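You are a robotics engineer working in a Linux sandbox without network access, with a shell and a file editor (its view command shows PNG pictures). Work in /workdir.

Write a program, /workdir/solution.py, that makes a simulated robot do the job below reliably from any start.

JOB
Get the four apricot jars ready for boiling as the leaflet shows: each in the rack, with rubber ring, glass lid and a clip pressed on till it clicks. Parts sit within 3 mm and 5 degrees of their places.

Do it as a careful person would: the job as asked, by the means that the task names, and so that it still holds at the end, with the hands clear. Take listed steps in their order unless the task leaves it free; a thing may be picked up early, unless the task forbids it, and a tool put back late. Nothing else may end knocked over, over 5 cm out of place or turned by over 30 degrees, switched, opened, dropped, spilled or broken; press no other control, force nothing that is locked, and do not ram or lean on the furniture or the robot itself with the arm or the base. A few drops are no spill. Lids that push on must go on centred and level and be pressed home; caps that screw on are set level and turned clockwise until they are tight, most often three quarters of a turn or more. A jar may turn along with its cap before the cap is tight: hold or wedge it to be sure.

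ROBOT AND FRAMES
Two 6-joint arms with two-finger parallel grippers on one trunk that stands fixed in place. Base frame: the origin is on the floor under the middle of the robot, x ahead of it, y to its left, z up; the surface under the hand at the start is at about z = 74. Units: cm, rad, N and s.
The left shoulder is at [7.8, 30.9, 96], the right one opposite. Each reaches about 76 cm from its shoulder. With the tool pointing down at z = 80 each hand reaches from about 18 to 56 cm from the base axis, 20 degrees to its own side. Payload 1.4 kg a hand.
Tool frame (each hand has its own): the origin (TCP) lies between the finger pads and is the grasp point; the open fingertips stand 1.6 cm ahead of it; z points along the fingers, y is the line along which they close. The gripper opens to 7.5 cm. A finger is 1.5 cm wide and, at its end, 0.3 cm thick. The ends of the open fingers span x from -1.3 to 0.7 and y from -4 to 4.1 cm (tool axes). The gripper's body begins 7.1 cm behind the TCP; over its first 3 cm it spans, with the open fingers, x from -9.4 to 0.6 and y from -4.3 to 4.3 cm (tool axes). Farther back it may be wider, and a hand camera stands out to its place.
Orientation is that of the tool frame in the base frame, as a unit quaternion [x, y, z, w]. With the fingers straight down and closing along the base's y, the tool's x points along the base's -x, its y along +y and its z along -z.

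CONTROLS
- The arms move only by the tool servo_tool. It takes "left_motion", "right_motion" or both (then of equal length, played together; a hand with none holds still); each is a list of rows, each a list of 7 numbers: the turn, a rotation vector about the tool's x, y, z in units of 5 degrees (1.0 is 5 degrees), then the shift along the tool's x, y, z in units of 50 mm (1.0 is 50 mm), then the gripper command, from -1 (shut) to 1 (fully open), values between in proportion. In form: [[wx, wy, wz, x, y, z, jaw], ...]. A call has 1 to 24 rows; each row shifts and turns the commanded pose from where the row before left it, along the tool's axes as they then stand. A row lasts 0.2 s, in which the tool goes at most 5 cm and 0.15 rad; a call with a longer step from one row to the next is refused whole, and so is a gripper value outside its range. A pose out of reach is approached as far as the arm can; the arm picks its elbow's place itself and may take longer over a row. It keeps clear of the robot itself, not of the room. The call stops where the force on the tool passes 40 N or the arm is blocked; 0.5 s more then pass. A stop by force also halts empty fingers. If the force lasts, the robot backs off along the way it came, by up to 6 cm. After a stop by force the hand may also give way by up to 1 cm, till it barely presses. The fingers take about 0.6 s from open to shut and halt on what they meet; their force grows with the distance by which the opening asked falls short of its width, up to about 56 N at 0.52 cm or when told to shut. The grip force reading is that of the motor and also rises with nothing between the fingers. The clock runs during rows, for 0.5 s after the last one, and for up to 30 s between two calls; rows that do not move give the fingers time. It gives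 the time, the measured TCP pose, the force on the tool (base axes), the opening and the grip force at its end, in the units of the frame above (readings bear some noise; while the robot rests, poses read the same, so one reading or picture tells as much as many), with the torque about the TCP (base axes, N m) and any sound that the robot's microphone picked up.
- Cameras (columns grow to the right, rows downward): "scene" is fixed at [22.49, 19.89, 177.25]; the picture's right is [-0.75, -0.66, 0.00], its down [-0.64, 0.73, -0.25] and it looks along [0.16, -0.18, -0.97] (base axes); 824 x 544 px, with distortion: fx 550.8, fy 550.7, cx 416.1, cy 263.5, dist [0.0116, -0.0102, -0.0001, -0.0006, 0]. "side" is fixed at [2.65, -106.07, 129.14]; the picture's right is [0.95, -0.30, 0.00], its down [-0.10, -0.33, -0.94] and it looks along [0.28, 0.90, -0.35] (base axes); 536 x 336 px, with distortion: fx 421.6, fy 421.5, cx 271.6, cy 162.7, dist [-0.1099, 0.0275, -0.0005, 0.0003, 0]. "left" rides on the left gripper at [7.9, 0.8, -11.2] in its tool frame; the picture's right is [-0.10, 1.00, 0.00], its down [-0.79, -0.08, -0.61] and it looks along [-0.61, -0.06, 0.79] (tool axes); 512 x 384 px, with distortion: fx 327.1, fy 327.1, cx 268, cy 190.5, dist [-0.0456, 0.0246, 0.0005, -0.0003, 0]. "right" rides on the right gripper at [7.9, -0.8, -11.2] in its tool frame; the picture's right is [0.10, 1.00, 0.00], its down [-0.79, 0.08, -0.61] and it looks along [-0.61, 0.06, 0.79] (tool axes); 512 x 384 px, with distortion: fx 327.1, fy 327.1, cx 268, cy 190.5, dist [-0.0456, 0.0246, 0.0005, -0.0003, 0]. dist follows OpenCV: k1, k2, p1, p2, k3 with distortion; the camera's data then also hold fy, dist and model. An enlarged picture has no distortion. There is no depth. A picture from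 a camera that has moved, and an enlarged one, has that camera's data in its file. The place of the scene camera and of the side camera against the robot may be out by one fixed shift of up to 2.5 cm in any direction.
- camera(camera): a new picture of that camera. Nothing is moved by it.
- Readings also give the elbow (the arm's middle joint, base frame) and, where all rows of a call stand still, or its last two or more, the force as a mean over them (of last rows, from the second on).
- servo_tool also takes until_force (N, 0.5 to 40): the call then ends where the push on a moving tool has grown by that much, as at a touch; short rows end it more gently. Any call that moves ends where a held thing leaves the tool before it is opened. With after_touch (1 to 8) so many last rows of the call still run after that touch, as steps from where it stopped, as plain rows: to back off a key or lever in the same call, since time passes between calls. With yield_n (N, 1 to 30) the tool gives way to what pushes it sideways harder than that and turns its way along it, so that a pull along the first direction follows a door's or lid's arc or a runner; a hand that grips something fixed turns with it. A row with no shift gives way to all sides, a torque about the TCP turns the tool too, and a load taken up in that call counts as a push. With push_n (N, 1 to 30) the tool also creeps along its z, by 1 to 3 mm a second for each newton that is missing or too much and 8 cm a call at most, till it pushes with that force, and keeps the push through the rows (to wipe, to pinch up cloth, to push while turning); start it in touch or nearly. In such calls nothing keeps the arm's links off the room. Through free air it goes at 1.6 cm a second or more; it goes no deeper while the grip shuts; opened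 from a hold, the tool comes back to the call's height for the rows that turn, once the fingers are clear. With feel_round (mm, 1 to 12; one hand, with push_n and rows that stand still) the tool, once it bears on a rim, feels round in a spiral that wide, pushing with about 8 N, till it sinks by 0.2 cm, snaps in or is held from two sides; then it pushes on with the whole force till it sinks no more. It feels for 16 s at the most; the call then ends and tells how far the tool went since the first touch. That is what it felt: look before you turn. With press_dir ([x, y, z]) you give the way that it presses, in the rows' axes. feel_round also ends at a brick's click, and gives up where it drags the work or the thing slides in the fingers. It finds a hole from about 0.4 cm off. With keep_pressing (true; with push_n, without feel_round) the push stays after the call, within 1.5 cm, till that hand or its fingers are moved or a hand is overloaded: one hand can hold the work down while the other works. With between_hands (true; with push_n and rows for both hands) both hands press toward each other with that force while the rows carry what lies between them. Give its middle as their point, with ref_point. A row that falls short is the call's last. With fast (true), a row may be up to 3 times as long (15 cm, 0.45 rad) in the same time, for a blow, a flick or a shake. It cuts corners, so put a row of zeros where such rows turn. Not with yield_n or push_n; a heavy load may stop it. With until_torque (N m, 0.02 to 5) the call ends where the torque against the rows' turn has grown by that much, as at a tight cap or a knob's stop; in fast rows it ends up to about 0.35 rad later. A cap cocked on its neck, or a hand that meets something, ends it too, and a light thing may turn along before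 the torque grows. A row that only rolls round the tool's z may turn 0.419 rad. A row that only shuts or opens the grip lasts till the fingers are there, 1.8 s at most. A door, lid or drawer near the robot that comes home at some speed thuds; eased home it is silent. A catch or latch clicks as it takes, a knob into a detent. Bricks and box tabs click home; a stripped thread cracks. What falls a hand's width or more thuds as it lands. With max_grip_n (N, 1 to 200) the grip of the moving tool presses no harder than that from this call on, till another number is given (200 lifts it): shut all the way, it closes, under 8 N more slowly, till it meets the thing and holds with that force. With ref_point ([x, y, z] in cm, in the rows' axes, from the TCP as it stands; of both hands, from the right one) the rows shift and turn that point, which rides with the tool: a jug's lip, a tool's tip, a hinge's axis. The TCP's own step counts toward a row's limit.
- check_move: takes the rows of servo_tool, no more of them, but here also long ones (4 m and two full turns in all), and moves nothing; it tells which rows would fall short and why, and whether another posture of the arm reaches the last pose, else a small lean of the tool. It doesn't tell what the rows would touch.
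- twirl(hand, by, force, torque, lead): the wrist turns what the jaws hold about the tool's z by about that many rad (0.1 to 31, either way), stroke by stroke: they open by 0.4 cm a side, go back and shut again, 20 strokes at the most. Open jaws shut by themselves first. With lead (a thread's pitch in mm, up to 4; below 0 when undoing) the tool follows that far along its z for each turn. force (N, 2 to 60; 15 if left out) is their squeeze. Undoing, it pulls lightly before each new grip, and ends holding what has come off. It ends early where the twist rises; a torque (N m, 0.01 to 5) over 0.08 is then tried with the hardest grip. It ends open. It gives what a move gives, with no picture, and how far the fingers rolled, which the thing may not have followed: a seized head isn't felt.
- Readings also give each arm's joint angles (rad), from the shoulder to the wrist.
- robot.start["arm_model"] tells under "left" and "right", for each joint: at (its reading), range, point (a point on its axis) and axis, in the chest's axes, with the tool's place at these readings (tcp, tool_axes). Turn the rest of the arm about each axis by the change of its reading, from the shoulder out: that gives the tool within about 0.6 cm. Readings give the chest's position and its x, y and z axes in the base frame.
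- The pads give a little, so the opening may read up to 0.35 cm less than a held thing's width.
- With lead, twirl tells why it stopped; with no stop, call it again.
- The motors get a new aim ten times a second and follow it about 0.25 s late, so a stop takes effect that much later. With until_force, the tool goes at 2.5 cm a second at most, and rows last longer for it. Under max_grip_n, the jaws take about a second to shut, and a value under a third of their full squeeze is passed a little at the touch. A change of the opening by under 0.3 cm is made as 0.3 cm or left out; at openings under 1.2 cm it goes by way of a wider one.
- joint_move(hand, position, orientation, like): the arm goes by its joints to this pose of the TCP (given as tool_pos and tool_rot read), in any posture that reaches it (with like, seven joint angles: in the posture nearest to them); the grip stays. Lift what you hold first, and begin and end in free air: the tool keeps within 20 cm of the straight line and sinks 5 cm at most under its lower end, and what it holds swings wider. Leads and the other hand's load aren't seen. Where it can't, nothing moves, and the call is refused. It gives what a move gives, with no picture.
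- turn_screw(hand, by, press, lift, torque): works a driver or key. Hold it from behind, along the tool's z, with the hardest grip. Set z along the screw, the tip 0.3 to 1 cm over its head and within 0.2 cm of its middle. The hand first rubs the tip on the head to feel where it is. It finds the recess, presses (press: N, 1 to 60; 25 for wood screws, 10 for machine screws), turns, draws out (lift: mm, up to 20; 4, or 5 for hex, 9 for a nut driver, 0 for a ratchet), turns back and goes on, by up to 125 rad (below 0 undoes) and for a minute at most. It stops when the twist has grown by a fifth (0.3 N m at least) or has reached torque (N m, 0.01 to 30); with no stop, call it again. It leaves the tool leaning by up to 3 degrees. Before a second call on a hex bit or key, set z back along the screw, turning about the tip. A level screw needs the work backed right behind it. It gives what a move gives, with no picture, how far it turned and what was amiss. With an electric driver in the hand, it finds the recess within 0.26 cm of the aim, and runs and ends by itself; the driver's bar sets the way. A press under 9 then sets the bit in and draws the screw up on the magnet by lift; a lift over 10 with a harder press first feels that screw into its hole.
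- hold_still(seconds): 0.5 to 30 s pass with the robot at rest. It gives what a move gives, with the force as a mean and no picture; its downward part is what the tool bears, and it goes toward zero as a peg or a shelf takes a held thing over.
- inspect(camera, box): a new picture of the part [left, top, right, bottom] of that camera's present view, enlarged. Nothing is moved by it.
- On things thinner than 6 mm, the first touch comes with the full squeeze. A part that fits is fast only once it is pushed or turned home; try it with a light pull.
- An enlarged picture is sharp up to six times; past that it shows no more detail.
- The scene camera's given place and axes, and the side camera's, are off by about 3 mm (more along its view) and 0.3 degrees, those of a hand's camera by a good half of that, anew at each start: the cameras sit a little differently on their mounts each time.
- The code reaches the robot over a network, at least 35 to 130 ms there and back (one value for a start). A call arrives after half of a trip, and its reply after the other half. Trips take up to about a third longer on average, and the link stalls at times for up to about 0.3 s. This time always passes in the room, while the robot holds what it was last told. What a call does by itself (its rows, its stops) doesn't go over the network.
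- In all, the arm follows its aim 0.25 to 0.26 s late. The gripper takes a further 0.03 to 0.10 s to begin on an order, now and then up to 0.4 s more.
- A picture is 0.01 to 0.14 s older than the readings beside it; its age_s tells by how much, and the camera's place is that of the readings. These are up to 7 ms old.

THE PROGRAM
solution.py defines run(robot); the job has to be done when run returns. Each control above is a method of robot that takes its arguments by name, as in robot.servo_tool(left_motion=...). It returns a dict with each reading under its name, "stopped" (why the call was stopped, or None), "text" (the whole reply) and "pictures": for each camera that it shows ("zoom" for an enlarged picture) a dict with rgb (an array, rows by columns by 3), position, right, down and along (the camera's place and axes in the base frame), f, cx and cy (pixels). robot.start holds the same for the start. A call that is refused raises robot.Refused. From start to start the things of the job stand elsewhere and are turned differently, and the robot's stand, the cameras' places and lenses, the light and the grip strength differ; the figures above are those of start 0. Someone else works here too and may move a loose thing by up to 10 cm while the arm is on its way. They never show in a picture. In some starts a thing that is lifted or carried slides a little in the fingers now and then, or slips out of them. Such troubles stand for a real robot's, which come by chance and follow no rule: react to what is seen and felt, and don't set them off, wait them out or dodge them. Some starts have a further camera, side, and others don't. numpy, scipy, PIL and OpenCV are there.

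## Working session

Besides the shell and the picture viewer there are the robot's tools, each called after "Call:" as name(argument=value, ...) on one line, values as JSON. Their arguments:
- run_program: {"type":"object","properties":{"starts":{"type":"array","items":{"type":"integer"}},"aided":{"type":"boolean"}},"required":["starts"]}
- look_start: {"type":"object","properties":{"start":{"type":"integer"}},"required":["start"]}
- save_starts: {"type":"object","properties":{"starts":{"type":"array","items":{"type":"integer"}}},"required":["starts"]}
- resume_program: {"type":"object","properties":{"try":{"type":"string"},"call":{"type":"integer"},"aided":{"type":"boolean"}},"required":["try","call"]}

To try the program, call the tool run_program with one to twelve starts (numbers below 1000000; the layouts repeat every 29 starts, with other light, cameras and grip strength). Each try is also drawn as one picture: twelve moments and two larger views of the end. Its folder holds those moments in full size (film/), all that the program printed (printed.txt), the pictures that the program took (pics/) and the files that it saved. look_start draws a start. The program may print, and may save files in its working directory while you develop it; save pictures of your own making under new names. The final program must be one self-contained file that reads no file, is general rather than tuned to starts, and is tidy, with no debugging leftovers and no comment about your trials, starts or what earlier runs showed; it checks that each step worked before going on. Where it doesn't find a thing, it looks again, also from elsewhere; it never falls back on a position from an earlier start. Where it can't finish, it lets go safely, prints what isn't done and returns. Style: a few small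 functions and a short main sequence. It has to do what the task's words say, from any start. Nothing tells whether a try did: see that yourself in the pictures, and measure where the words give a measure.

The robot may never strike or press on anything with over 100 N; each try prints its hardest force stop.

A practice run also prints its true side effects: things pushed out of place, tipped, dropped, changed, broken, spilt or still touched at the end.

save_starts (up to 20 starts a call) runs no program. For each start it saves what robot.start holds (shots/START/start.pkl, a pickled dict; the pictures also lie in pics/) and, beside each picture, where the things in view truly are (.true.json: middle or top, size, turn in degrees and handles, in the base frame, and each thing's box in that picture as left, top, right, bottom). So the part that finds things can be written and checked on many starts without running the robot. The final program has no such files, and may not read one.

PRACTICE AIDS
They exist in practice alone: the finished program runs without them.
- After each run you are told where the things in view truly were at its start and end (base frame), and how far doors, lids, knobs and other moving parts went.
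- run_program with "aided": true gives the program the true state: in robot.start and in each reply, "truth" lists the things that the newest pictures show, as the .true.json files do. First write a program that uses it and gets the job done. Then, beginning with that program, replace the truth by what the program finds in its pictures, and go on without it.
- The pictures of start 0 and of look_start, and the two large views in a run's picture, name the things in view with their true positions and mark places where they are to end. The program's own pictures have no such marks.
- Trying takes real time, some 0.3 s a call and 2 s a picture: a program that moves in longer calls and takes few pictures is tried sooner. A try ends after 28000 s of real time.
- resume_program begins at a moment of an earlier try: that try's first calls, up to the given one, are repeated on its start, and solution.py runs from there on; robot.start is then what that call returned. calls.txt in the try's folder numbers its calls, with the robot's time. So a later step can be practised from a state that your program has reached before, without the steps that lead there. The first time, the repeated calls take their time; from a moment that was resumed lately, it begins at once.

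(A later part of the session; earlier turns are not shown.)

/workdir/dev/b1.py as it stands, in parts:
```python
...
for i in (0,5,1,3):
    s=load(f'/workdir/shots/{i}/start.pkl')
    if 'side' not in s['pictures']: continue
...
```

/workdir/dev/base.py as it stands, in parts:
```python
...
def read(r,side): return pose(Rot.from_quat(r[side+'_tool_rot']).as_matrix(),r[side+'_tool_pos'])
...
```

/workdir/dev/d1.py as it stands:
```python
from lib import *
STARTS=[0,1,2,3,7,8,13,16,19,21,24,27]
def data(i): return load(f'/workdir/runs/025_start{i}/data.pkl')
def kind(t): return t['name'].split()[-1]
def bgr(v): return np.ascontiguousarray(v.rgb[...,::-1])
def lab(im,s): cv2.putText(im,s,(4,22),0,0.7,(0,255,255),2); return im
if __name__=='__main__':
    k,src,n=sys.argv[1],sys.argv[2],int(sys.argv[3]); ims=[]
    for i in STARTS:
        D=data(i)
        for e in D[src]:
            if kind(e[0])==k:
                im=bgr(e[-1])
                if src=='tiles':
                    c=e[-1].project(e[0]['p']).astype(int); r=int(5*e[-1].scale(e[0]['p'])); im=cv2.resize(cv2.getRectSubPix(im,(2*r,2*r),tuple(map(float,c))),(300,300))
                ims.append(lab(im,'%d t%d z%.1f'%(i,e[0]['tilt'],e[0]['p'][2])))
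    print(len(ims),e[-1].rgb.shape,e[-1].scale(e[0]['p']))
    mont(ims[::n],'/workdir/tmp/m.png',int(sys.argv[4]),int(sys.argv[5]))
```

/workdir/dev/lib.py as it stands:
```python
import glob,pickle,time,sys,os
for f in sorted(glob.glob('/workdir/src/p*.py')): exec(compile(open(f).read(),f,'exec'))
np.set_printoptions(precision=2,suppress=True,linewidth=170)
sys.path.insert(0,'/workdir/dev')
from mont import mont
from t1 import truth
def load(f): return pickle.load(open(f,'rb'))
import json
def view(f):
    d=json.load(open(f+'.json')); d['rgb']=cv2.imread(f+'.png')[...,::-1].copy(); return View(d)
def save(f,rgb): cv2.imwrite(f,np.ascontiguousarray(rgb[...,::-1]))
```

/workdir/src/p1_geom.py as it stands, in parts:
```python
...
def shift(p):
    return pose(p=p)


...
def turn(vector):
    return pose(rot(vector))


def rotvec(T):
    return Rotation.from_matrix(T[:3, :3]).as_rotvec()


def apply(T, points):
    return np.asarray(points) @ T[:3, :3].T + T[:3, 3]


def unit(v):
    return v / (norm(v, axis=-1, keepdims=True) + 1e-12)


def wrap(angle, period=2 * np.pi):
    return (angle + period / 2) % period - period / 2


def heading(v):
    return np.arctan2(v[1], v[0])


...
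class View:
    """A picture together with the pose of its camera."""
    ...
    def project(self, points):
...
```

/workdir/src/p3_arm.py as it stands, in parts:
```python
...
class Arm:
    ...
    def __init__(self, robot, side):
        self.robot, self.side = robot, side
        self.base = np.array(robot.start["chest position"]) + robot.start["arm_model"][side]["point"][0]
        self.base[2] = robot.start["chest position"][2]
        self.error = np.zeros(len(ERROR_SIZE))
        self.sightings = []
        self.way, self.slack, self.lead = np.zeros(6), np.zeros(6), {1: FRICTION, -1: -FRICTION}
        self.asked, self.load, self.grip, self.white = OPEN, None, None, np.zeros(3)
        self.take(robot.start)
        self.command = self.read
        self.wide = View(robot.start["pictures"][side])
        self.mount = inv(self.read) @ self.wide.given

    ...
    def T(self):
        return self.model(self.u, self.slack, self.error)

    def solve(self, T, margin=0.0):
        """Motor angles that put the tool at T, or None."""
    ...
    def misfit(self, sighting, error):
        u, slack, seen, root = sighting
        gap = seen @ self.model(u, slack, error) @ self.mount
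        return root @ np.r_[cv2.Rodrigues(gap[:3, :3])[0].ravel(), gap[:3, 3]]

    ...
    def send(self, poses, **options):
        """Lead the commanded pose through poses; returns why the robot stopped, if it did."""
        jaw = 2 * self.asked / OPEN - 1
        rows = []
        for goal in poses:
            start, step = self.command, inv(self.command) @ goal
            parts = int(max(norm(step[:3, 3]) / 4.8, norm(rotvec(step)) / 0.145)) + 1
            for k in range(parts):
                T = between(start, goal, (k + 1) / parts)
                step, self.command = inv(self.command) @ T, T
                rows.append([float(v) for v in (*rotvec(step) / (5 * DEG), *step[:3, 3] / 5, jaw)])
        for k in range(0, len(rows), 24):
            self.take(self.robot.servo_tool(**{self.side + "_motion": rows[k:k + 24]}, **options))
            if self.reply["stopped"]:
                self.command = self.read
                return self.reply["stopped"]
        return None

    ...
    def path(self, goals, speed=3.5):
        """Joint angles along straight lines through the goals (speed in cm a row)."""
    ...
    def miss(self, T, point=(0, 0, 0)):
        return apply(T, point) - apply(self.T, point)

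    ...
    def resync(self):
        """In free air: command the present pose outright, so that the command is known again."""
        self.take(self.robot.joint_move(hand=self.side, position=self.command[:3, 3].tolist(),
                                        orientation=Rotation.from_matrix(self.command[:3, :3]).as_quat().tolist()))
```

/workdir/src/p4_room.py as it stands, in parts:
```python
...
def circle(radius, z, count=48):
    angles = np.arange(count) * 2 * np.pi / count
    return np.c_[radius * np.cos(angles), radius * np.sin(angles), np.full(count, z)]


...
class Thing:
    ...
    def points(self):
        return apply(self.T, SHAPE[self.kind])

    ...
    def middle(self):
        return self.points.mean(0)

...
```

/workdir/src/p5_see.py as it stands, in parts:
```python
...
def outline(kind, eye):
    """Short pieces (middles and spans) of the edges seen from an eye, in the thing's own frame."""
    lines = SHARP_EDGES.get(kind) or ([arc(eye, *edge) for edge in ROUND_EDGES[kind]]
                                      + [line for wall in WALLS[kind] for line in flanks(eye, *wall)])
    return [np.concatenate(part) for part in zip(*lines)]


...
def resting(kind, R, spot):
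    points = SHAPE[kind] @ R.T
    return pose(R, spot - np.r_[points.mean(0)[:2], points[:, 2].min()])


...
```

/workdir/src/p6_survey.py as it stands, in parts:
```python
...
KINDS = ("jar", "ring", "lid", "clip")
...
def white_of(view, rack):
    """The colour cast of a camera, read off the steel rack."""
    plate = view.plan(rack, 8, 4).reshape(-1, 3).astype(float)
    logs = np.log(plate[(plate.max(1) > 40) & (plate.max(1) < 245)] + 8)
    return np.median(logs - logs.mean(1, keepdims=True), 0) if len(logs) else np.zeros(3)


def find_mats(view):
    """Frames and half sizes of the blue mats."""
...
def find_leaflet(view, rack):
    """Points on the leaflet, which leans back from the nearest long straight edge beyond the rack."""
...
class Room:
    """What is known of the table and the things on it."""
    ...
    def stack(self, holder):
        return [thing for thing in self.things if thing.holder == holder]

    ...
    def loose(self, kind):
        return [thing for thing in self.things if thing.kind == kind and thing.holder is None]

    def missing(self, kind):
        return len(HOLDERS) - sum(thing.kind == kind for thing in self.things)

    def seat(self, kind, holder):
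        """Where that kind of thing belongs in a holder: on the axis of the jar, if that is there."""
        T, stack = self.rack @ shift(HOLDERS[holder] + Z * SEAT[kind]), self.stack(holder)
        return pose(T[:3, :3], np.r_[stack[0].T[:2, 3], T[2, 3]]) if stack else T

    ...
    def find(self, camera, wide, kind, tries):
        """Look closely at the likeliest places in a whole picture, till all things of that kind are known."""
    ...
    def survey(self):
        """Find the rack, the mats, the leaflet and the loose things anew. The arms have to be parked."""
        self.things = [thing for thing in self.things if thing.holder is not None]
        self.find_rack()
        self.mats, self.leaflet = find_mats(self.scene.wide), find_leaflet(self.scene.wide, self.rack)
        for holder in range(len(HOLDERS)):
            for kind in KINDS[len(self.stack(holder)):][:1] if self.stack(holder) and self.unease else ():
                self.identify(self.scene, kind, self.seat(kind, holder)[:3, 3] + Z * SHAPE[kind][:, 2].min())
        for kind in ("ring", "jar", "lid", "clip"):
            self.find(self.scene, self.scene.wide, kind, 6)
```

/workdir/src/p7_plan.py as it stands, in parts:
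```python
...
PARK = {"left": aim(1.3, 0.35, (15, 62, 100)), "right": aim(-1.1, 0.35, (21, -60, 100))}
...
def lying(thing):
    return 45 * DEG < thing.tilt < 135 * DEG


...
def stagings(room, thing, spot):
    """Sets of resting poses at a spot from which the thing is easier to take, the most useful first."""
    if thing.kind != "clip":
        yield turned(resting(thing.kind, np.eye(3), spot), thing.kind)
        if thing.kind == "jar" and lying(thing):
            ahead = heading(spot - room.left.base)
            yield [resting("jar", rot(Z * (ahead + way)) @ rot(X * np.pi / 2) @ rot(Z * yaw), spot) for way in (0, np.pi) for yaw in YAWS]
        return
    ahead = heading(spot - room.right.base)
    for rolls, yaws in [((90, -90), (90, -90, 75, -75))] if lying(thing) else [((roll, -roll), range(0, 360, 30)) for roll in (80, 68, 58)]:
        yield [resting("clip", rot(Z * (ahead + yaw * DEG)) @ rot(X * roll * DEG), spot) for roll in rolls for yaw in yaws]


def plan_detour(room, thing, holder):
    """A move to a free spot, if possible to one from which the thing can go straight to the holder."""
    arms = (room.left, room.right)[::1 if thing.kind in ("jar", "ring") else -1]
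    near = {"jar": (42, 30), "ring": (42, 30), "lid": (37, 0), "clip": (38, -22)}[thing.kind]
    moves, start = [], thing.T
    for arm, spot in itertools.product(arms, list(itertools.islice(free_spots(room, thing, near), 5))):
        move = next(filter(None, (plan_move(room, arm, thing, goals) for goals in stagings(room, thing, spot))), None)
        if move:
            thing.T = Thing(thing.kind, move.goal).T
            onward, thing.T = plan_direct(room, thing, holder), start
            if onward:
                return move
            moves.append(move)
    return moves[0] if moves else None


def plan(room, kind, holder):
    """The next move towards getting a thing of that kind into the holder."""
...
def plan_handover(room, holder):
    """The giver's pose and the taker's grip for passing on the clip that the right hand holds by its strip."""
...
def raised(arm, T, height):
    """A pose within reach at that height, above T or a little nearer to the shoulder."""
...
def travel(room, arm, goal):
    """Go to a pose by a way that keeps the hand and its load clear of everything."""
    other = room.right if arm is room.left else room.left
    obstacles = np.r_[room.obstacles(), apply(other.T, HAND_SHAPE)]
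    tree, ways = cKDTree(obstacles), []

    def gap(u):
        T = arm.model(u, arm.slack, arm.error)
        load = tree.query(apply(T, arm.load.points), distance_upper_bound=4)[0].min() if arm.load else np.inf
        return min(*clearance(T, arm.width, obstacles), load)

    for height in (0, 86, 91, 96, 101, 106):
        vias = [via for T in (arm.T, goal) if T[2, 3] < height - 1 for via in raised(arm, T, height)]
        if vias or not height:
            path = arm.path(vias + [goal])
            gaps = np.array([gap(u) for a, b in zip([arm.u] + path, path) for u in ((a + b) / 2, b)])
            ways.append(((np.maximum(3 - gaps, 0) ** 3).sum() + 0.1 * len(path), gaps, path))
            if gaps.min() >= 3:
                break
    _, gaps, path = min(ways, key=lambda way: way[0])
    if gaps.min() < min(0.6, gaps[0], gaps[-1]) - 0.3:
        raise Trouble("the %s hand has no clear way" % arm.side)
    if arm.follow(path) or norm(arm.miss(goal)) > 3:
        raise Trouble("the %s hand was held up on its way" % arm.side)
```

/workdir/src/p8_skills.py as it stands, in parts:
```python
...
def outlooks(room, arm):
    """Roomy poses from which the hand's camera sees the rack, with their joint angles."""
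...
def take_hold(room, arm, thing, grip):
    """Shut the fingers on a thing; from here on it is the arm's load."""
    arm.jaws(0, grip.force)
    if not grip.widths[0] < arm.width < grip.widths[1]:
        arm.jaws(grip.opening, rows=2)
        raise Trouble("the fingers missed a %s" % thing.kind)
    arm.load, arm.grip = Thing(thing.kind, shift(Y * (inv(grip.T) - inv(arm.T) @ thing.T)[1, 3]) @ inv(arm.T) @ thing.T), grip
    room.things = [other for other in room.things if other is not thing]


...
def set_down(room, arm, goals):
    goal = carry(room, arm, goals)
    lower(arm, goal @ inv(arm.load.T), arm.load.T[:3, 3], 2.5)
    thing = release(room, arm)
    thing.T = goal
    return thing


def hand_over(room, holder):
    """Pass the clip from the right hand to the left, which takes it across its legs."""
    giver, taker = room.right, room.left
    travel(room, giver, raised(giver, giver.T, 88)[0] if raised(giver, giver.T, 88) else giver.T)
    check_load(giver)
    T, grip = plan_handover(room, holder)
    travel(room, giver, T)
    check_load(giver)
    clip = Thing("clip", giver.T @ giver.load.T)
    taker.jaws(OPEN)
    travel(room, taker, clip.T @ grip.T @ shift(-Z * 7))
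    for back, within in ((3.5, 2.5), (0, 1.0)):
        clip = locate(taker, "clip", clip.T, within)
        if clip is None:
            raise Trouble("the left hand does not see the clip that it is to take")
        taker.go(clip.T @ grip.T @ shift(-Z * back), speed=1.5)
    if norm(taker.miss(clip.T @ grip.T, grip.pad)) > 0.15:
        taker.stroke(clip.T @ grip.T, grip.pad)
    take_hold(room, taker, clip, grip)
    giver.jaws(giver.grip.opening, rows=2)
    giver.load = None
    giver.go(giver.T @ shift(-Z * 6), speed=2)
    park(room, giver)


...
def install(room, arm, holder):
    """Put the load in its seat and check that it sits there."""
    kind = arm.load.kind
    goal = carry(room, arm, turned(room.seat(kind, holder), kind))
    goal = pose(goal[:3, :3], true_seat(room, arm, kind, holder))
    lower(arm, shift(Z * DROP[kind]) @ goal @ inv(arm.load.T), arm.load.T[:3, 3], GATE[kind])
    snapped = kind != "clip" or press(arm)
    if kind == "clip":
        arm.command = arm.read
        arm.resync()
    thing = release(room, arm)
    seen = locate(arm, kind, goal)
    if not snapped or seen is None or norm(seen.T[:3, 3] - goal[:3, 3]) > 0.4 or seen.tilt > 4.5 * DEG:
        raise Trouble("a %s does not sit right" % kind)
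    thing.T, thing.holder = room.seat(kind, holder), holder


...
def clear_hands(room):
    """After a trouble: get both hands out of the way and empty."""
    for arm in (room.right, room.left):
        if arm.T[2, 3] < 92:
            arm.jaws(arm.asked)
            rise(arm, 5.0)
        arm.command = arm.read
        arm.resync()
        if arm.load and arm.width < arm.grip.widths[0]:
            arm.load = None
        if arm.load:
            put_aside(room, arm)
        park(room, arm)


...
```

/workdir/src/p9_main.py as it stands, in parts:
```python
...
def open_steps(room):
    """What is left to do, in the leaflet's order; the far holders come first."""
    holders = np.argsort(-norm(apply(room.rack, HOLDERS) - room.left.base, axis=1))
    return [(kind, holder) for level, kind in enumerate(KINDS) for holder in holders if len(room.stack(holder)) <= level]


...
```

```bash
cd /workdir && python - <<'E'
def sub(p,*pairs):
    s=open(p).read()
    for a,b in pairs:
        assert a in s,(p,a)
        s=s.replace(a,b)
    open(p,'w').write(s)
sub('src/p6_survey.py',('''if self.stack(holder) and self.unease else ()''','''if self.stack(holder) else ()'''))
sub('src/p7_plan.py',
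('''thing.T = Thing(thing.kind, move.goal).T''','''thing.T = settled(thing.kind, move.goal)'''),
('''def plan_detour(''','''def settled(kind, T):
    """How a thing comes to rest when let go at T: a clip that leans far enough falls on its side."""
    if kind != "clip" or not lying(Thing(kind, T)):
        return T
    back = unit(T[:3, 2] * [1, 1, 0])
    return resting(kind, np.c_[np.cross(Z, back), Z, back], np.r_[Thing(kind, T).middle[:2], Thing(kind, T).points[:, 2].min()])


def plan_detour('''),
('''[((90, -90), (90, -90, 75, -75))]''','''[((90,), (0, 180, 15, -15, 165, -165))]'''),
('''rot(Z * (ahead + yaw * DEG)) @ rot(X * roll * DEG)''','''rot(Z * (ahead + (yaw + 90) * DEG)) @ rot(X * roll * DEG)'''),
('''    other = room.right if arm is room.left else room.left
''','''    if arm.unsure:
        arm.resync()
    other = room.right if arm is room.left else room.left
'''))
sub('src/p3_arm.py',
('''            if self.reply["stopped"]:
                self.command = self.read
''','''            if self.reply["stopped"] or "push_n" in options:
                self.command, self.unsure = self.read, True
'''),
('''        self.command = self.read
        self.wide''','''        self.command, self.unsure = self.read, True
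        self.wide'''),
('''so that the command is known again."""
''','''so that the command is known again."""
        self.unsure = False
'''))
sub('src/p8_skills.py',
('''    arm.load, arm.grip = Thing(thing.kind, shift(Y * (inv(grip.T) - inv(arm.T) @ thing.T)[1, 3]) @ inv(arm.T) @ thing.T), grip
''','''    held = inv(arm.T) @ thing.T
    if thing.kind == "clip":
        across = held[:3, np.abs(held[1, :3]).argmax()]
        held = shift(grip.pad) @ turn(np.cross(across, Y) * np.sign(across[1])) @ shift(-grip.pad) @ held
    arm.load, arm.grip = Thing(thing.kind, shift(-Y * apply(held @ grip.T, grip.pad)[1]) @ held), grip
'''),
('''    travel(room, giver, raised(giver, giver.T, 88)[0] if raised(giver, giver.T, 88) else giver.T)
''',''),
('''    if kind == "clip":
        arm.command = arm.read
        arm.resync()
''',''),
('''        arm.command = arm.read
        arm.resync()
        if arm.load and''','''        if arm.load and'''),
('''    thing.T = goal
    return thing
''','''    thing.T = settled(thing.kind, goal)
'''))
E
cat > dev/wrap.py <<'E'
import lib, traceback, copy
from lib import *
G=lib.__dict__
class S: pass
st=S(); st.n=0; st.truth=[]; st.t=0; st.cp=0; st.room=None; st.off=np.zeros(3); st.t0=time.time(); st.pics=True
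def log(*a):
    with open('log.txt','a') as f: print('%4d'%st.n,*a,file=f)
class Count:
    def __init__(s,r): s.r=r; s.start=r.start; s.Refused=r.Refused
    def __getattr__(s,k):
        f=getattr(s.r,k)
        def g(**kw):
            out=f(**kw); st.n+=1; st.t=out.get('t',st.t)
            if out.get('truth') and out.get('pictures'): st.truth=out['truth']
            for l in out.get('text','').split('\n'):
                if l.startswith('heard'): log('   SOUND',l)
            if out.get('stopped'): log('   STOP',out['stopped'])
            return out
        return g
def bbc(th): return apply(th.T,{'jar':Z*4.2,'clip':-Z*0.87}.get(th.kind,0*Z))
def true_near(kind,p):
    L=[t for t in st.truth if t['name'].split()[-1]==kind]
    t=min(L,key=lambda t:norm(np.array(t['centre'])+st.off-p),default=None)
    return None if t is None or norm(np.array(t['centre'])+st.off-p)>3 else dict(t,p=np.array(t['centre'])+st.off)
def hook(name,after=None,before=None,owner=None):
    f=getattr(owner,name) if owner else G[name]
    def g(*a,**k):
        if before: before(*a,**k)
        r=f(*a,**k)
        if after: after(r,*a,**k)
        return r
    if owner: setattr(owner,name,g)
    else: G[name]=g
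def after_search(th,view,kind,*a,**k): st.last=(view,th)
hook('search',after_search)
def overlay(tag):
    view,th=st.last; im=np.ascontiguousarray(view.rgb[...,::-1]); p,_=outline(th.kind,apply(inv(th.T),view.T[:3,3]))
    for q in view.project(apply(th.T,p)): cv2.circle(im,tuple(int(c) for c in np.clip(q,-999,2999)*8),7,(0,255,0),-1,cv2.LINE_AA,3)
    os.makedirs('ov',exist_ok=True); cv2.imwrite('ov/%04d_%s.jpg'%(st.n,tag),im)
def after_locate(r,arm,kind,T,*a,**k):
    th=st.last[1]; t=true_near(kind,bbc(th)); who=sys._getframe(2).f_code.co_name; who=sys._getframe(3).f_code.co_name if who=='g' else who
    log('  see %-10s %-4s s%.2f'%(who,kind,th.score),'d',th.T[:3,3]-T[:3,3],'r%.0f tilt %.1f'%(norm(rotvec(inv(T)@th.T))/DEG,th.tilt/DEG),*(('err',bbc(th)-t['p'],'T',t['tilt']) if t else ()),'' if r else 'NONE')
    overlay(who+'_'+kind)
hook('locate',after_locate)
def after_identify(r,room,cam,kind,spot):
    th=st.last[1]; t=true_near(kind,bbc(th))
    if not r or th.score<0.4 or (t and (norm(bbc(th)-t['p'])>0.9 or abs(t['tilt']-th.tilt/DEG)>8)): log('  id',kind,r,'s%.2f'%th.score,th.middle,'tilt %.0f'%(th.tilt/DEG),*(('err',bbc(th)-t['p'],t['tilt']) if t else ())); overlay('id_'+kind)
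hook('identify',after_identify,owner=Room)
def after_rack(r,room):
    t=[t for t in st.truth if 'rack' in t['name']]
    if t and not st.off.any(): st.off=np.r_[room.rack[:2,3]-t[0]['centre'][:2],0]
    log('rack',room.rack[:3,3],'%.1f'%(heading(room.rack[:3,0])/DEG),st.off)
hook('find_rack',after_rack,owner=Room)
hook('survey',lambda r,room: log('SURVEY',[(k,len(room.loose(k)),room.missing(k)) for k in KINDS]),owner=Room)
def before_learn(arm,C,W): st.inn=((C@inv(arm.mount))[:3,3]-arm.T[:3,3],rotvec(inv(arm.T)@C@inv(arm.mount))/DEG)
hook('learn',lambda r,arm,C,W: log('  cal',arm.side,arm.T[:3,3].round(0),*st.inn,'fit',np.array([norm(arm.misfit(s,arm.error)) for s in arm.sightings]).round(1)),before_learn,owner=Arm)
hook('find_fingers',lambda r,arm: log('fingers',arm.side,'%.2f'%st.last[1].score,(inv(arm.T)@st.last[1].T)[:3,3]))
def lean_of(T): return 'yaw %.0f lean %.0f'%(heading(T[:3,1])/DEG-90,np.arccos(-T[2,2])/DEG)
hook('plan',lambda m,room,kind,holder: log('PLAN',kind,holder,m.arm.side,m.thing.middle.round(1),'tilt %.0f'%(m.thing.tilt/DEG),lean_of(m.thing.T@m.grip.T),'r%.1f'%m.rating,*(() if m.goal is None else ('to',m.goal[:3,3].round(1),lean_of(m.goal@m.grip.T))),'t %.0f cpu %.0f'%(st.t,time.process_time())))
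hook('plan_handover',lambda r,room,holder: log('  handover',r[0][:3,3],lean_of(r[0]),'take lean %.2f'%-r[1].T[2,0]))
hook('lower',lambda r,arm,T,point,gate: log('  lowered miss',arm.miss(T,point),(rotvec(T@inv(arm.T))/DEG).round(1),'F',arm.reply[arm.side+'_contact_force']))
hook('take_hold',lambda r,room,arm,thing,grip: log('  hold',arm.side,arm.width,'miss',arm.miss(thing.T@grip.T,grip.pad)))
hook('true_seat',lambda r,room,arm,kind,holder: log('  seat d',r-room.seat(kind,holder)[:3,3]))
def after_press(r,arm): log('  press',r,arm.reply[arm.side+'_contact_force'],arm.width)
hook('press',after_press)
def after_install(r,room,arm,holder):
    th=room.stack(holder)[-1]; t=true_near(th.kind,bbc(th)); j=true_near('jar',room.seat('jar',holder)[:3,3]+Z*4.2)
    if t: log('  DONE',th.kind,'true off',t['p']-bbc(th) if th.kind=='jar' or not j else t['p']-j['p'],'tilt',t['tilt'],'yaw',t['yaw'] if th.kind=='clip' else '')
hook('install',after_install)
def checkpoint(room,*a):
    r=room.scene.robot; objs=(room.scene,room.left,room.right)
    for o in objs: o.robot=None
    c=copy.deepcopy(room)
    for o in objs: o.robot=r
    for o in (c.scene,c.left,c.right): o.wide.rgb=o.wide.rgb[...,:0]; o.wide.picture=dict(o.wide.picture,rgb=o.wide.rgb); o.wide.cache={}
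    os.makedirs('cp',exist_ok=True); pickle.dump((c,st.off),open('cp/%d.pkl'%st.n,'wb'))
hook('advance',before=checkpoint)
G['print']=lambda *a: (log('TROUBLE/PRINT',*a), sys.stdout.write(' '.join(map(str,a))+'\n'))
def run(robot,resume=None,limit=None):
    robot=Count(robot)
    if limit:
        f=G['open_steps']; G['open_steps']=lambda room: [s for s in f(room) if limit(s)]
    if resume:
        room,st.off=load('/workdir/runs/%s/cp/%d.pkl'%resume); st.n=resume[1]
        for o in (room.scene,room.left,room.right): o.robot=robot
        G['Room']=lambda robot: room; G['prepare']=lambda room: None
    try: G['run'](robot)
    except Exception: log(traceback.format_exc()); raise
    finally: log('END t %.0f cpu %.0f wall %.0f'%(st.t,time.process_time(),time.time()-st.t0))
E
cat > solution.py <<'E'
import os; os.environ['OMP_NUM_THREADS']='1'; os.environ['OPENBLAS_NUM_THREADS']='1'
import sys; sys.path.insert(0,'/workdir/dev')
import wrap
def run(robot): wrap.run(robot)
E
cat > dev/p1.py <<'E'
# offline planner test from saved scene data
import wrap
from d1 import *
from lib import *
import lib
class FakeScene:
    def __init__(s,D): s.D=D; s.wide=View(D['wide'].picture,D['wide'].T); s.white=s.wide.white=white_of(s.wide,D['rack'])
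    def look(s,points):
        c=points.mean(0); t,v=min(s.D['tiles'],key=lambda e:norm((e[0]['p']-c)[:2]))
        if norm((t['p']-c)[:2])>3.5: v=s.D['whole']
        return View(v.picture,v.T,s.white)
class Rob: pass
wrap.log=lambda *a: None; wrap.overlay=lambda t: None
import builtins
for i in [int(a) for a in sys.argv[1:]]:
    D=data(i); rb=Rob(); rb.start=load(f'shots/{i}/start.pkl'); r=Room(rb); r.scene=FakeScene(D); r.rack=D['rack']
    for a in (r.left,r.right): a.u=a.solve(PARK[a.side]); a.error[17:20]=D['off']
    r.mats,r.leaflet=find_mats(r.scene.wide),find_leaflet(r.scene.wide,r.rack)
    for k in ('ring','jar','lid','clip'): r.find(r.scene,r.scene.wide,k,3)
    builtins.print('--',i,[len(r.loose(k)) for k in KINDS],[np.sort(h) for f,h in r.mats],len(outlooks(r,r.left)),len(outlooks(r,r.right)))
    n=0
    while open_steps(r) and n<30:
        n+=1; k,h=open_steps(r)[0]; t0=time.time()
        if not r.loose(k): break
        try: m=plan(r,k,h)
        except Trouble as e: builtins.print(e,[t.middle for t in r.loose(k)]); break
        s=''
        if m.goals is None:
            r.things.remove(m.thing); r.right.load=Thing('clip',inv(m.grip.T))
            try: T,g=plan_handover(r,h); s='HO %s %s take %.2f'%(T[:3,3],wrap.lean_of(T),-g.T[2,0])
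            except Trouble as e: s=str(e)
            r.things.append(m.thing)
        builtins.print(k,h,m.arm.side,m.thing.middle.round(0),wrap.lean_of(m.thing.T@m.grip.T),'r%.1f'%m.rating,*(() if m.goal is None else ('to',m.goal[:3,3].round(0),wrap.lean_of(m.goal@m.grip.T))),s,'%.1fs'%(time.time()-t0))
        if m.goal is None or norm(m.goal[:3,3]-r.seat(k,h)[:3,3])<1: m.thing.T=r.seat(k,h); m.thing.holder=h
        else: m.thing.T=settled(k,m.goal)
E
OMP_NUM_THREADS=1 python dev/p1.py 0 3 2>&1 | cut -c1-170
```

```text
-- 0 [2, 4, 4, 4] [array([ 8.92, 15.33]), array([ 9.5 , 15.33])] 146 93
Traceback (most recent call last):
  File "/workdir/dev/p1.py", line 33, in <module>
    builtins.print(k,h,m.arm.side,m.thing.middle.round(0),wrap.lean_of(m.thing.T@m.grip.T),'r%.1f'%m.rating,*(() if m.goal is None else ('to',m.goal[:3,3].round(0),wrap.l
                                                          ^^^^^^^^^^^^
AttributeError: 'function' object has no attribute 'lean_of'
```

```bash
cd /workdir && mv dev/wrap.py dev/harness.py && sed -i 's/import wrap/import harness/; s/wrap\.\(log\|overlay\|lean_of\|run\)/harness.\1/g' dev/p1.py solution.py && sed -i 's/^harness.log=.*/harness.log=lambda *a: builtins.print(*a) if "  id" in a and os.environ.get("V") else None; harness.overlay=lambda t: None/' dev/p1.py && V=1 OMP_NUM_THREADS=1 python dev/p1.py 0 3 2>&1 | cut -c1-170
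```

```text
  id jar True s0.30 [ 16.82 -48.08  79.08] tilt 21
  id jar True s0.33 [ 38.44 -52.84  76.92] tilt 99
  id jar False s0.20 [ 23.9  -52.67  76.87] tilt 92
  id jar False s0.22 [ 31.85 -50.54  79.14] tilt 22
  id jar False s0.20 [ 24.24 -51.12  76.89] tilt 92
  id lid True s0.38 [42.68 -9.37 75.39] tilt 3
  id lid True s0.37 [34.9  -9.38 75.37] tilt 4
  id clip True s0.35 [ 17.   -35.25  75.07] tilt 175
  id clip False s0.14 [59.56 31.16 74.85] tilt 86
  id clip True s0.35 [ 51.38 -18.05  76.24] tilt 69
-- 0 [2, 4, 4, 4] [array([ 8.92, 15.33]), array([ 9.5 , 15.33])] 146 93
Traceback (most recent call last):
  File "/workdir/dev/p1.py", line 25, in <module>
    try: m=plan(r,k,h)
           ~~~~^^^^^^^
  File "/workdir/dev/harness.py", line 30, in g
    if after: after(r,*a,**k)
              ~~~~~^^^^^^^^^^
  File "/workdir/dev/harness.py", line 59, in <lambda>
    hook('plan',lambda m,room,kind,holder: log('PLAN',kind,holder,m.arm.side,m.thing.middle.round(1),'tilt %.0f'%(m.thing.tilt/DEG),lean_of(m.thing.T@m.grip.T),'r%.1f'%m.
                                           ~~~^^^^^^^^^^^^^^^^^^^^^^^^^^^^^^^^^^^^^^^^^^^^^^^^^^^^^^^^^^^^^^^^^^^^^^^^^^^^^^^^^^^^^^^^^^^^^^^^^^^^^^^^^^^^^^^^^^^^^^^^^^^^
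  File "/workdir/dev/p1.py", line 13, in <lambda>
    harness.log=lambda *a: builtins.print(*a) if "  id" in a and os.environ.get("V") else None; harness.overlay=lambda t: None
                                                 ^^^^^^^^^^^
ValueError: The truth value of an array with more than one element is ambiguous. Use a.any() or a.all()
```

```bash
cd /workdir && ls && wc -l src/*.py dev/*.py && cat src/p1_geom.py src/p2_rack.py
```

```text
dev
log.txt
ov
pics
runs
shots
solution.py
src
start0
tmp
   124 src/p1_geom.py
   108 src/p2_rack.py
   233 src/p3_arm.py
    76 src/p4_room.py
   167 src/p5_see.py
   198 src/p6_survey.py
   224 src/p7_plan.py
   296 src/p8_skills.py
    37 src/p9_main.py
    21 dev/arm0.py
    11 dev/b1.py
    50 dev/base.py
    46 dev/c1.py
    18 dev/d1.py
    34 dev/d2.py
    25 dev/d3.py
    17 dev/d4.py
    12 dev/d5.py
     6 dev/d6.py
    64 dev/exp.py
    15 dev/f1.py
    17 dev/f2.py
    33 dev/f3.py
    16 dev/f4.py
    26 dev/h1.py
    89 dev/harness.py
    14 dev/k1.py
    15 dev/k2.py
    39 dev/kin.py
    14 dev/l1.py
    11 dev/l2.py
    11 dev/lib.py
    11 dev/m1.py
    16 dev/m2.py
    14 dev/mont.py
    35 dev/p1.py
    21 dev/r1.py
    55 dev/r2.py
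    20 dev/r3.py
    25 dev/r4.py
    10 dev/r5.py
    15 dev/reach.py
    22 dev/s1.py
    16 dev/t1.py
     9 dev/t2.py
  2336 total
import collections
import itertools

import cv2
import numpy as np
from numpy.linalg import inv, norm
from scipy.optimize import least_squares
from scipy.spatial import cKDTree
from scipy.spatial.transform import Rotation

X, Y, Z = np.eye(3)
DEG = np.pi / 180
TABLE = 74.0
MAT = TABLE + 0.8
PLATE = TABLE + 0.9


class Trouble(Exception):
    """A step did not work out; the caller looks again and retries."""


# ---------------------------------------------------------------- geometry

def pose(R=np.eye(3), p=(0, 0, 0)):
    T = np.eye(4)
    T[:3, :3], T[:3, 3] = R, p
    return T


def shift(p):
    return pose(p=p)


def rot(vector):
    return cv2.Rodrigues(np.array(vector, float))[0]


def turn(vector):
    return pose(rot(vector))


def rotvec(T):
    return Rotation.from_matrix(T[:3, :3]).as_rotvec()


def apply(T, points):
    return np.asarray(points) @ T[:3, :3].T + T[:3, 3]


def unit(v):
    return v / (norm(v, axis=-1, keepdims=True) + 1e-12)


def wrap(angle, period=2 * np.pi):
    return (angle + period / 2) % period - period / 2


def heading(v):
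    return np.arctan2(v[1], v[0])


def between(A, B, t):
    R = A[:3, :3] @ rot(t * rotvec(A[:3, :3].T @ B[:3, :3]))
    return pose(R, (1 - t) * A[:3, 3] + t * B[:3, 3])


def aim(yaw, lean, p=(0, 0, 0)):
    """Tool pose with the fingers down, leant forward (camera lower) towards the heading yaw."""
    return pose(rot(Z * yaw) @ rot(Y * (np.pi - lean)), p)


# ---------------------------------------------------------------- pictures

class View:
    """A picture together with the pose of its camera."""

    def __init__(self, picture, T=None, white=(0, 0, 0)):
        self.picture, self.rgb, self.white, self.cache = picture, picture["rgb"], white, {}
        self.f = picture["f"]
        self.K = np.array([[self.f, 0, picture["cx"]], [0, picture.get("fy", self.f), picture["cy"]], [0, 0, 1]])
        self.dist = np.array(picture.get("dist", np.zeros(5)), float)
        self.given = pose(np.array([picture[k] for k in ("right", "down", "along")]).T, picture["position"])
        self.T = self.given if T is None else T

    def project(self, points):
        c = (np.asarray(points) - self.T[:3, 3]) @ self.T[:3, :3]
        depth = np.maximum(c[..., 2], 0.5)
        u, v = c[..., 0] / depth, c[..., 1] / depth
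        if self.dist.any():
            k1, k2, p1, p2 = self.dist[:4]
            r2 = np.minimum(u * u + v * v, 2.0)
            k = 1 + r2 * (k1 + k2 * r2)
            u, v = u * k + 2 * p1 * u * v + p2 * (r2 + 2 * u * u), v * k + p1 * (r2 + 2 * v * v) + 2 * p2 * u * v
        return np.stack([u * self.K[0, 0] + self.K[0, 2], v * self.K[1, 1] + self.K[1, 2]], -1)

    def rays(self, pixels):
        flat = cv2.undistortPoints(np.reshape(pixels, (-1, 1, 2)).astype(float), self.K, self.dist)[:, 0]
        return np.c_[flat, np.ones(len(flat))] @ self.T[:3, :3].T

    def at_height(self, pixels, z):
        d = self.rays(pixels)
        return self.T[:3, 3] + d * ((z - self.T[2, 3]) / d[:, 2])[:, None]

    def inside(self, pixels, border=0):
        h, w = self.rgb.shape[:2]
        return ((pixels >= border) & (pixels <= np.array([w, h]) - 1 - border)).all(-1)

    def scale(self, point):
        """Pixels per cm at a point."""
        return self.f / max((point - self.T[:3, 3]) @ self.T[:3, 2], 1.0)

    def box(self, points):
        h, w = self.rgb.shape[:2]
        pixels = self.project(points)
        low = np.clip(pixels.min(0), 0, [w - 24, h - 24])
        high = np.clip(pixels.max(0), low + 24, [w, h])
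        return [int(v) for v in (*low, *high)]

    def plan(self, frame, half, density):
        """The picture redrawn on the xy plane of a frame: column along x, row along y."""
        x, y = [(np.arange(int(2 * h * density)) / density - h) for h in np.broadcast_to(half, 2)]
        grid = np.stack(np.broadcast_arrays(x[None], y[:, None], 0.0), -1)
        pixels = self.project(apply(frame, grid)).astype(np.float32)
        return cv2.remap(self.rgb, pixels[..., 0], pixels[..., 1], cv2.INTER_LINEAR)


# ---------------------------------------------------------------- the rack's holes

PITCH = np.array([1.6, 1.4])
PATTERN_RADIUS = 10.3
HOLES = np.array([(i + j % 2 / 2, j) for i in range(-8, 9) for j in range(-8, 9)]) * PITCH
HOLES = HOLES[norm(HOLES, axis=1) < PATTERN_RADIUS]
HOLDERS = np.array([(x, y, 0.0) for x in (-5.0, 5.0) for y in (-5.0, 5.0)])


def dark_dots(view, frame, half, density=20, roundness=0.95):
    """Centres (frame's xy) of the dark spots that are as large as the rack's holes."""
    grey = cv2.GaussianBlur(cv2.cvtColor(view.plan(frame, half, density), cv2.COLOR_RGB2GRAY), (0, 0), 0.04 * density)
    size = int(1.0 * density) | 1
    ground = cv2.morphologyEx(grey, cv2.MORPH_CLOSE, cv2.getStructuringElement(cv2.MORPH_ELLIPSE, (size, size)))
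    dots = []
    for outline in cv2.findContours(np.uint8(grey < 0.7 * ground), cv2.RETR_LIST, cv2.CHAIN_APPROX_NONE)[0]:
        m = cv2.moments(outline)
        if 0.1 < m["m00"] / density ** 2 < 0.6:
            small, large = np.linalg.eigvalsh([[m["mu20"], m["mu11"]], [m["mu11"], m["mu02"]]])
            if small > 0.45 * large and m["m00"] ** 2 > roundness * 4 * np.pi * np.sqrt(small * large):
                dots.append((m["m10"] / m["m00"], m["m01"] / m["m00"]))
    return np.reshape(dots, (-1, 2)) / density - half


def nearest_knot(points):
    row = np.round(points[:, 1] / PITCH[1])
    column = np.round(points[:, 0] / PITCH[0] - row % 2 / 2) + row % 2 / 2
    return np.c_[column, row] * PITCH


def grow_lattice(dots, seed):
    """Knots of the hole pattern, counted from the seed, for the dots that belong to it."""
    flat = dots - dots[seed]
    distance = norm(flat, axis=1)
    for reach in (2.0, 3.6, 5.5, 8, 12, 25):
        knots = nearest_knot(flat)
        good = (distance < reach) & (norm(knots - flat, axis=1) < (0.4 if reach < 3 else 0.25))
        if good.sum() < 3:
            break
        terms = np.c_[dots, np.ones(len(dots))]
        if good.sum() >= 20:
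            terms = np.c_[terms, dots ** 2, dots.prod(1)]
        flat = terms @ np.linalg.lstsq(terms[good], knots[good], rcond=None)[0]
    knots = nearest_knot(flat)
    return knots, (norm(knots - flat, axis=1) < 0.12) & good


def match_holes(view, rack, trust):
    """Holes (rack frame) and their pixels. The less the trust in the view's pose, the more the pattern's rim counts."""
    dots = dark_dots(view, rack, 14.0)
    if len(dots) < 8:
        return None
    gaps = cKDTree(dots).query(dots, 5)[0][:, 1:]
    seeds = np.argsort(np.abs(gaps - 1.6).sum(1))[:4]
    knots, good, seed = max(((*grow_lattice(dots, s), s) for s in seeds), key=lambda grown: grown[1].sum())
    if good.sum() < 8:
        return None
    knots, dots = knots[good], dots[good]
    offset = np.median(dots - knots, axis=0)
    knots = knots + max(HOLES, key=lambda o: (norm(knots + o, axis=1) < PATTERN_RADIUS).sum() - trust * norm(o - offset))
    keep = norm(knots, axis=1) < PATTERN_RADIUS
    lifted = np.zeros((keep.sum(), 1))
    return np.c_[knots[keep], lifted], view.project(apply(rack, np.c_[dots[keep], lifted]))


def camera_from_holes(view, rack, holes, pixels):
    """The camera pose that explains the pixels, and the weight (6 x 6) of a turn and shift in its own axes."""
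    points = apply(rack, holes)

    def errors(x):
        return (View(view.picture, view.T @ pose(rot(x[:3]), x[3:])).project(points) - pixels).ravel()

    fit = least_squares(errors, np.zeros(6), loss="soft_l1", f_scale=0.3)
    return view.T @ pose(rot(fit.x[:3]), fit.x[3:]), fit.jac.T @ fit.jac / max(0.25, fit.fun.std()) ** 2


def rough_rack(view):
    """Middle of the densest patch of holes in a whole picture."""
    frame, half = shift((45, 10, PLATE)), np.array([36.0, 50.0])
    dots = dark_dots(view, frame, half, density=12, roundness=0.9)
    if len(dots) < 30:
        return None
    tree = cKDTree(dots)
    dots = dots[(np.abs(tree.query(dots, 4)[0][:, 1:] - 1.6) < 0.25).all(1)]
    if len(dots) < 15:
        return None
    crowd = max(cKDTree(dots).query_ball_point(dots, 11), key=len)
    return apply(frame, np.r_[(dots[crowd].min(0) + dots[crowd].max(0)) / 2, 0])


def fit_rack(view, middle):
    """Rack pose (x from handle to handle) as seen from a camera of known attitude; its height is left free."""
    dots = dark_dots(view, shift(middle), 14.0)
    if len(dots) < 20:
        return None
    pairs = cKDTree(dots).query_pairs(1.9, output_type="ndarray")
    steps = dots[pairs[:, 0]] - dots[pairs[:, 1]]
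    yaw = np.angle(np.exp(6j * heading(steps.T)).sum()) / 6
    fits = []
    for start in yaw + np.arange(3) * 60 * DEG:
        match = match_holes(view, pose(rot(Z * start), middle), trust=0.05)
        if match is not None and len(match[0]) >= 20:
            fit = least_squares(lambda x: (view.project(apply(pose(rot(Z * x[3]), x[:3]), match[0])) - match[1]).ravel(),
                                np.r_[middle, start], loss="soft_l1", f_scale=0.5)
            fits.append((fit.cost / len(match[0]), pose(rot(Z * fit.x[3]), fit.x[:3])))
    return min(fits, key=lambda f: f[0])[1] if fits else None
```

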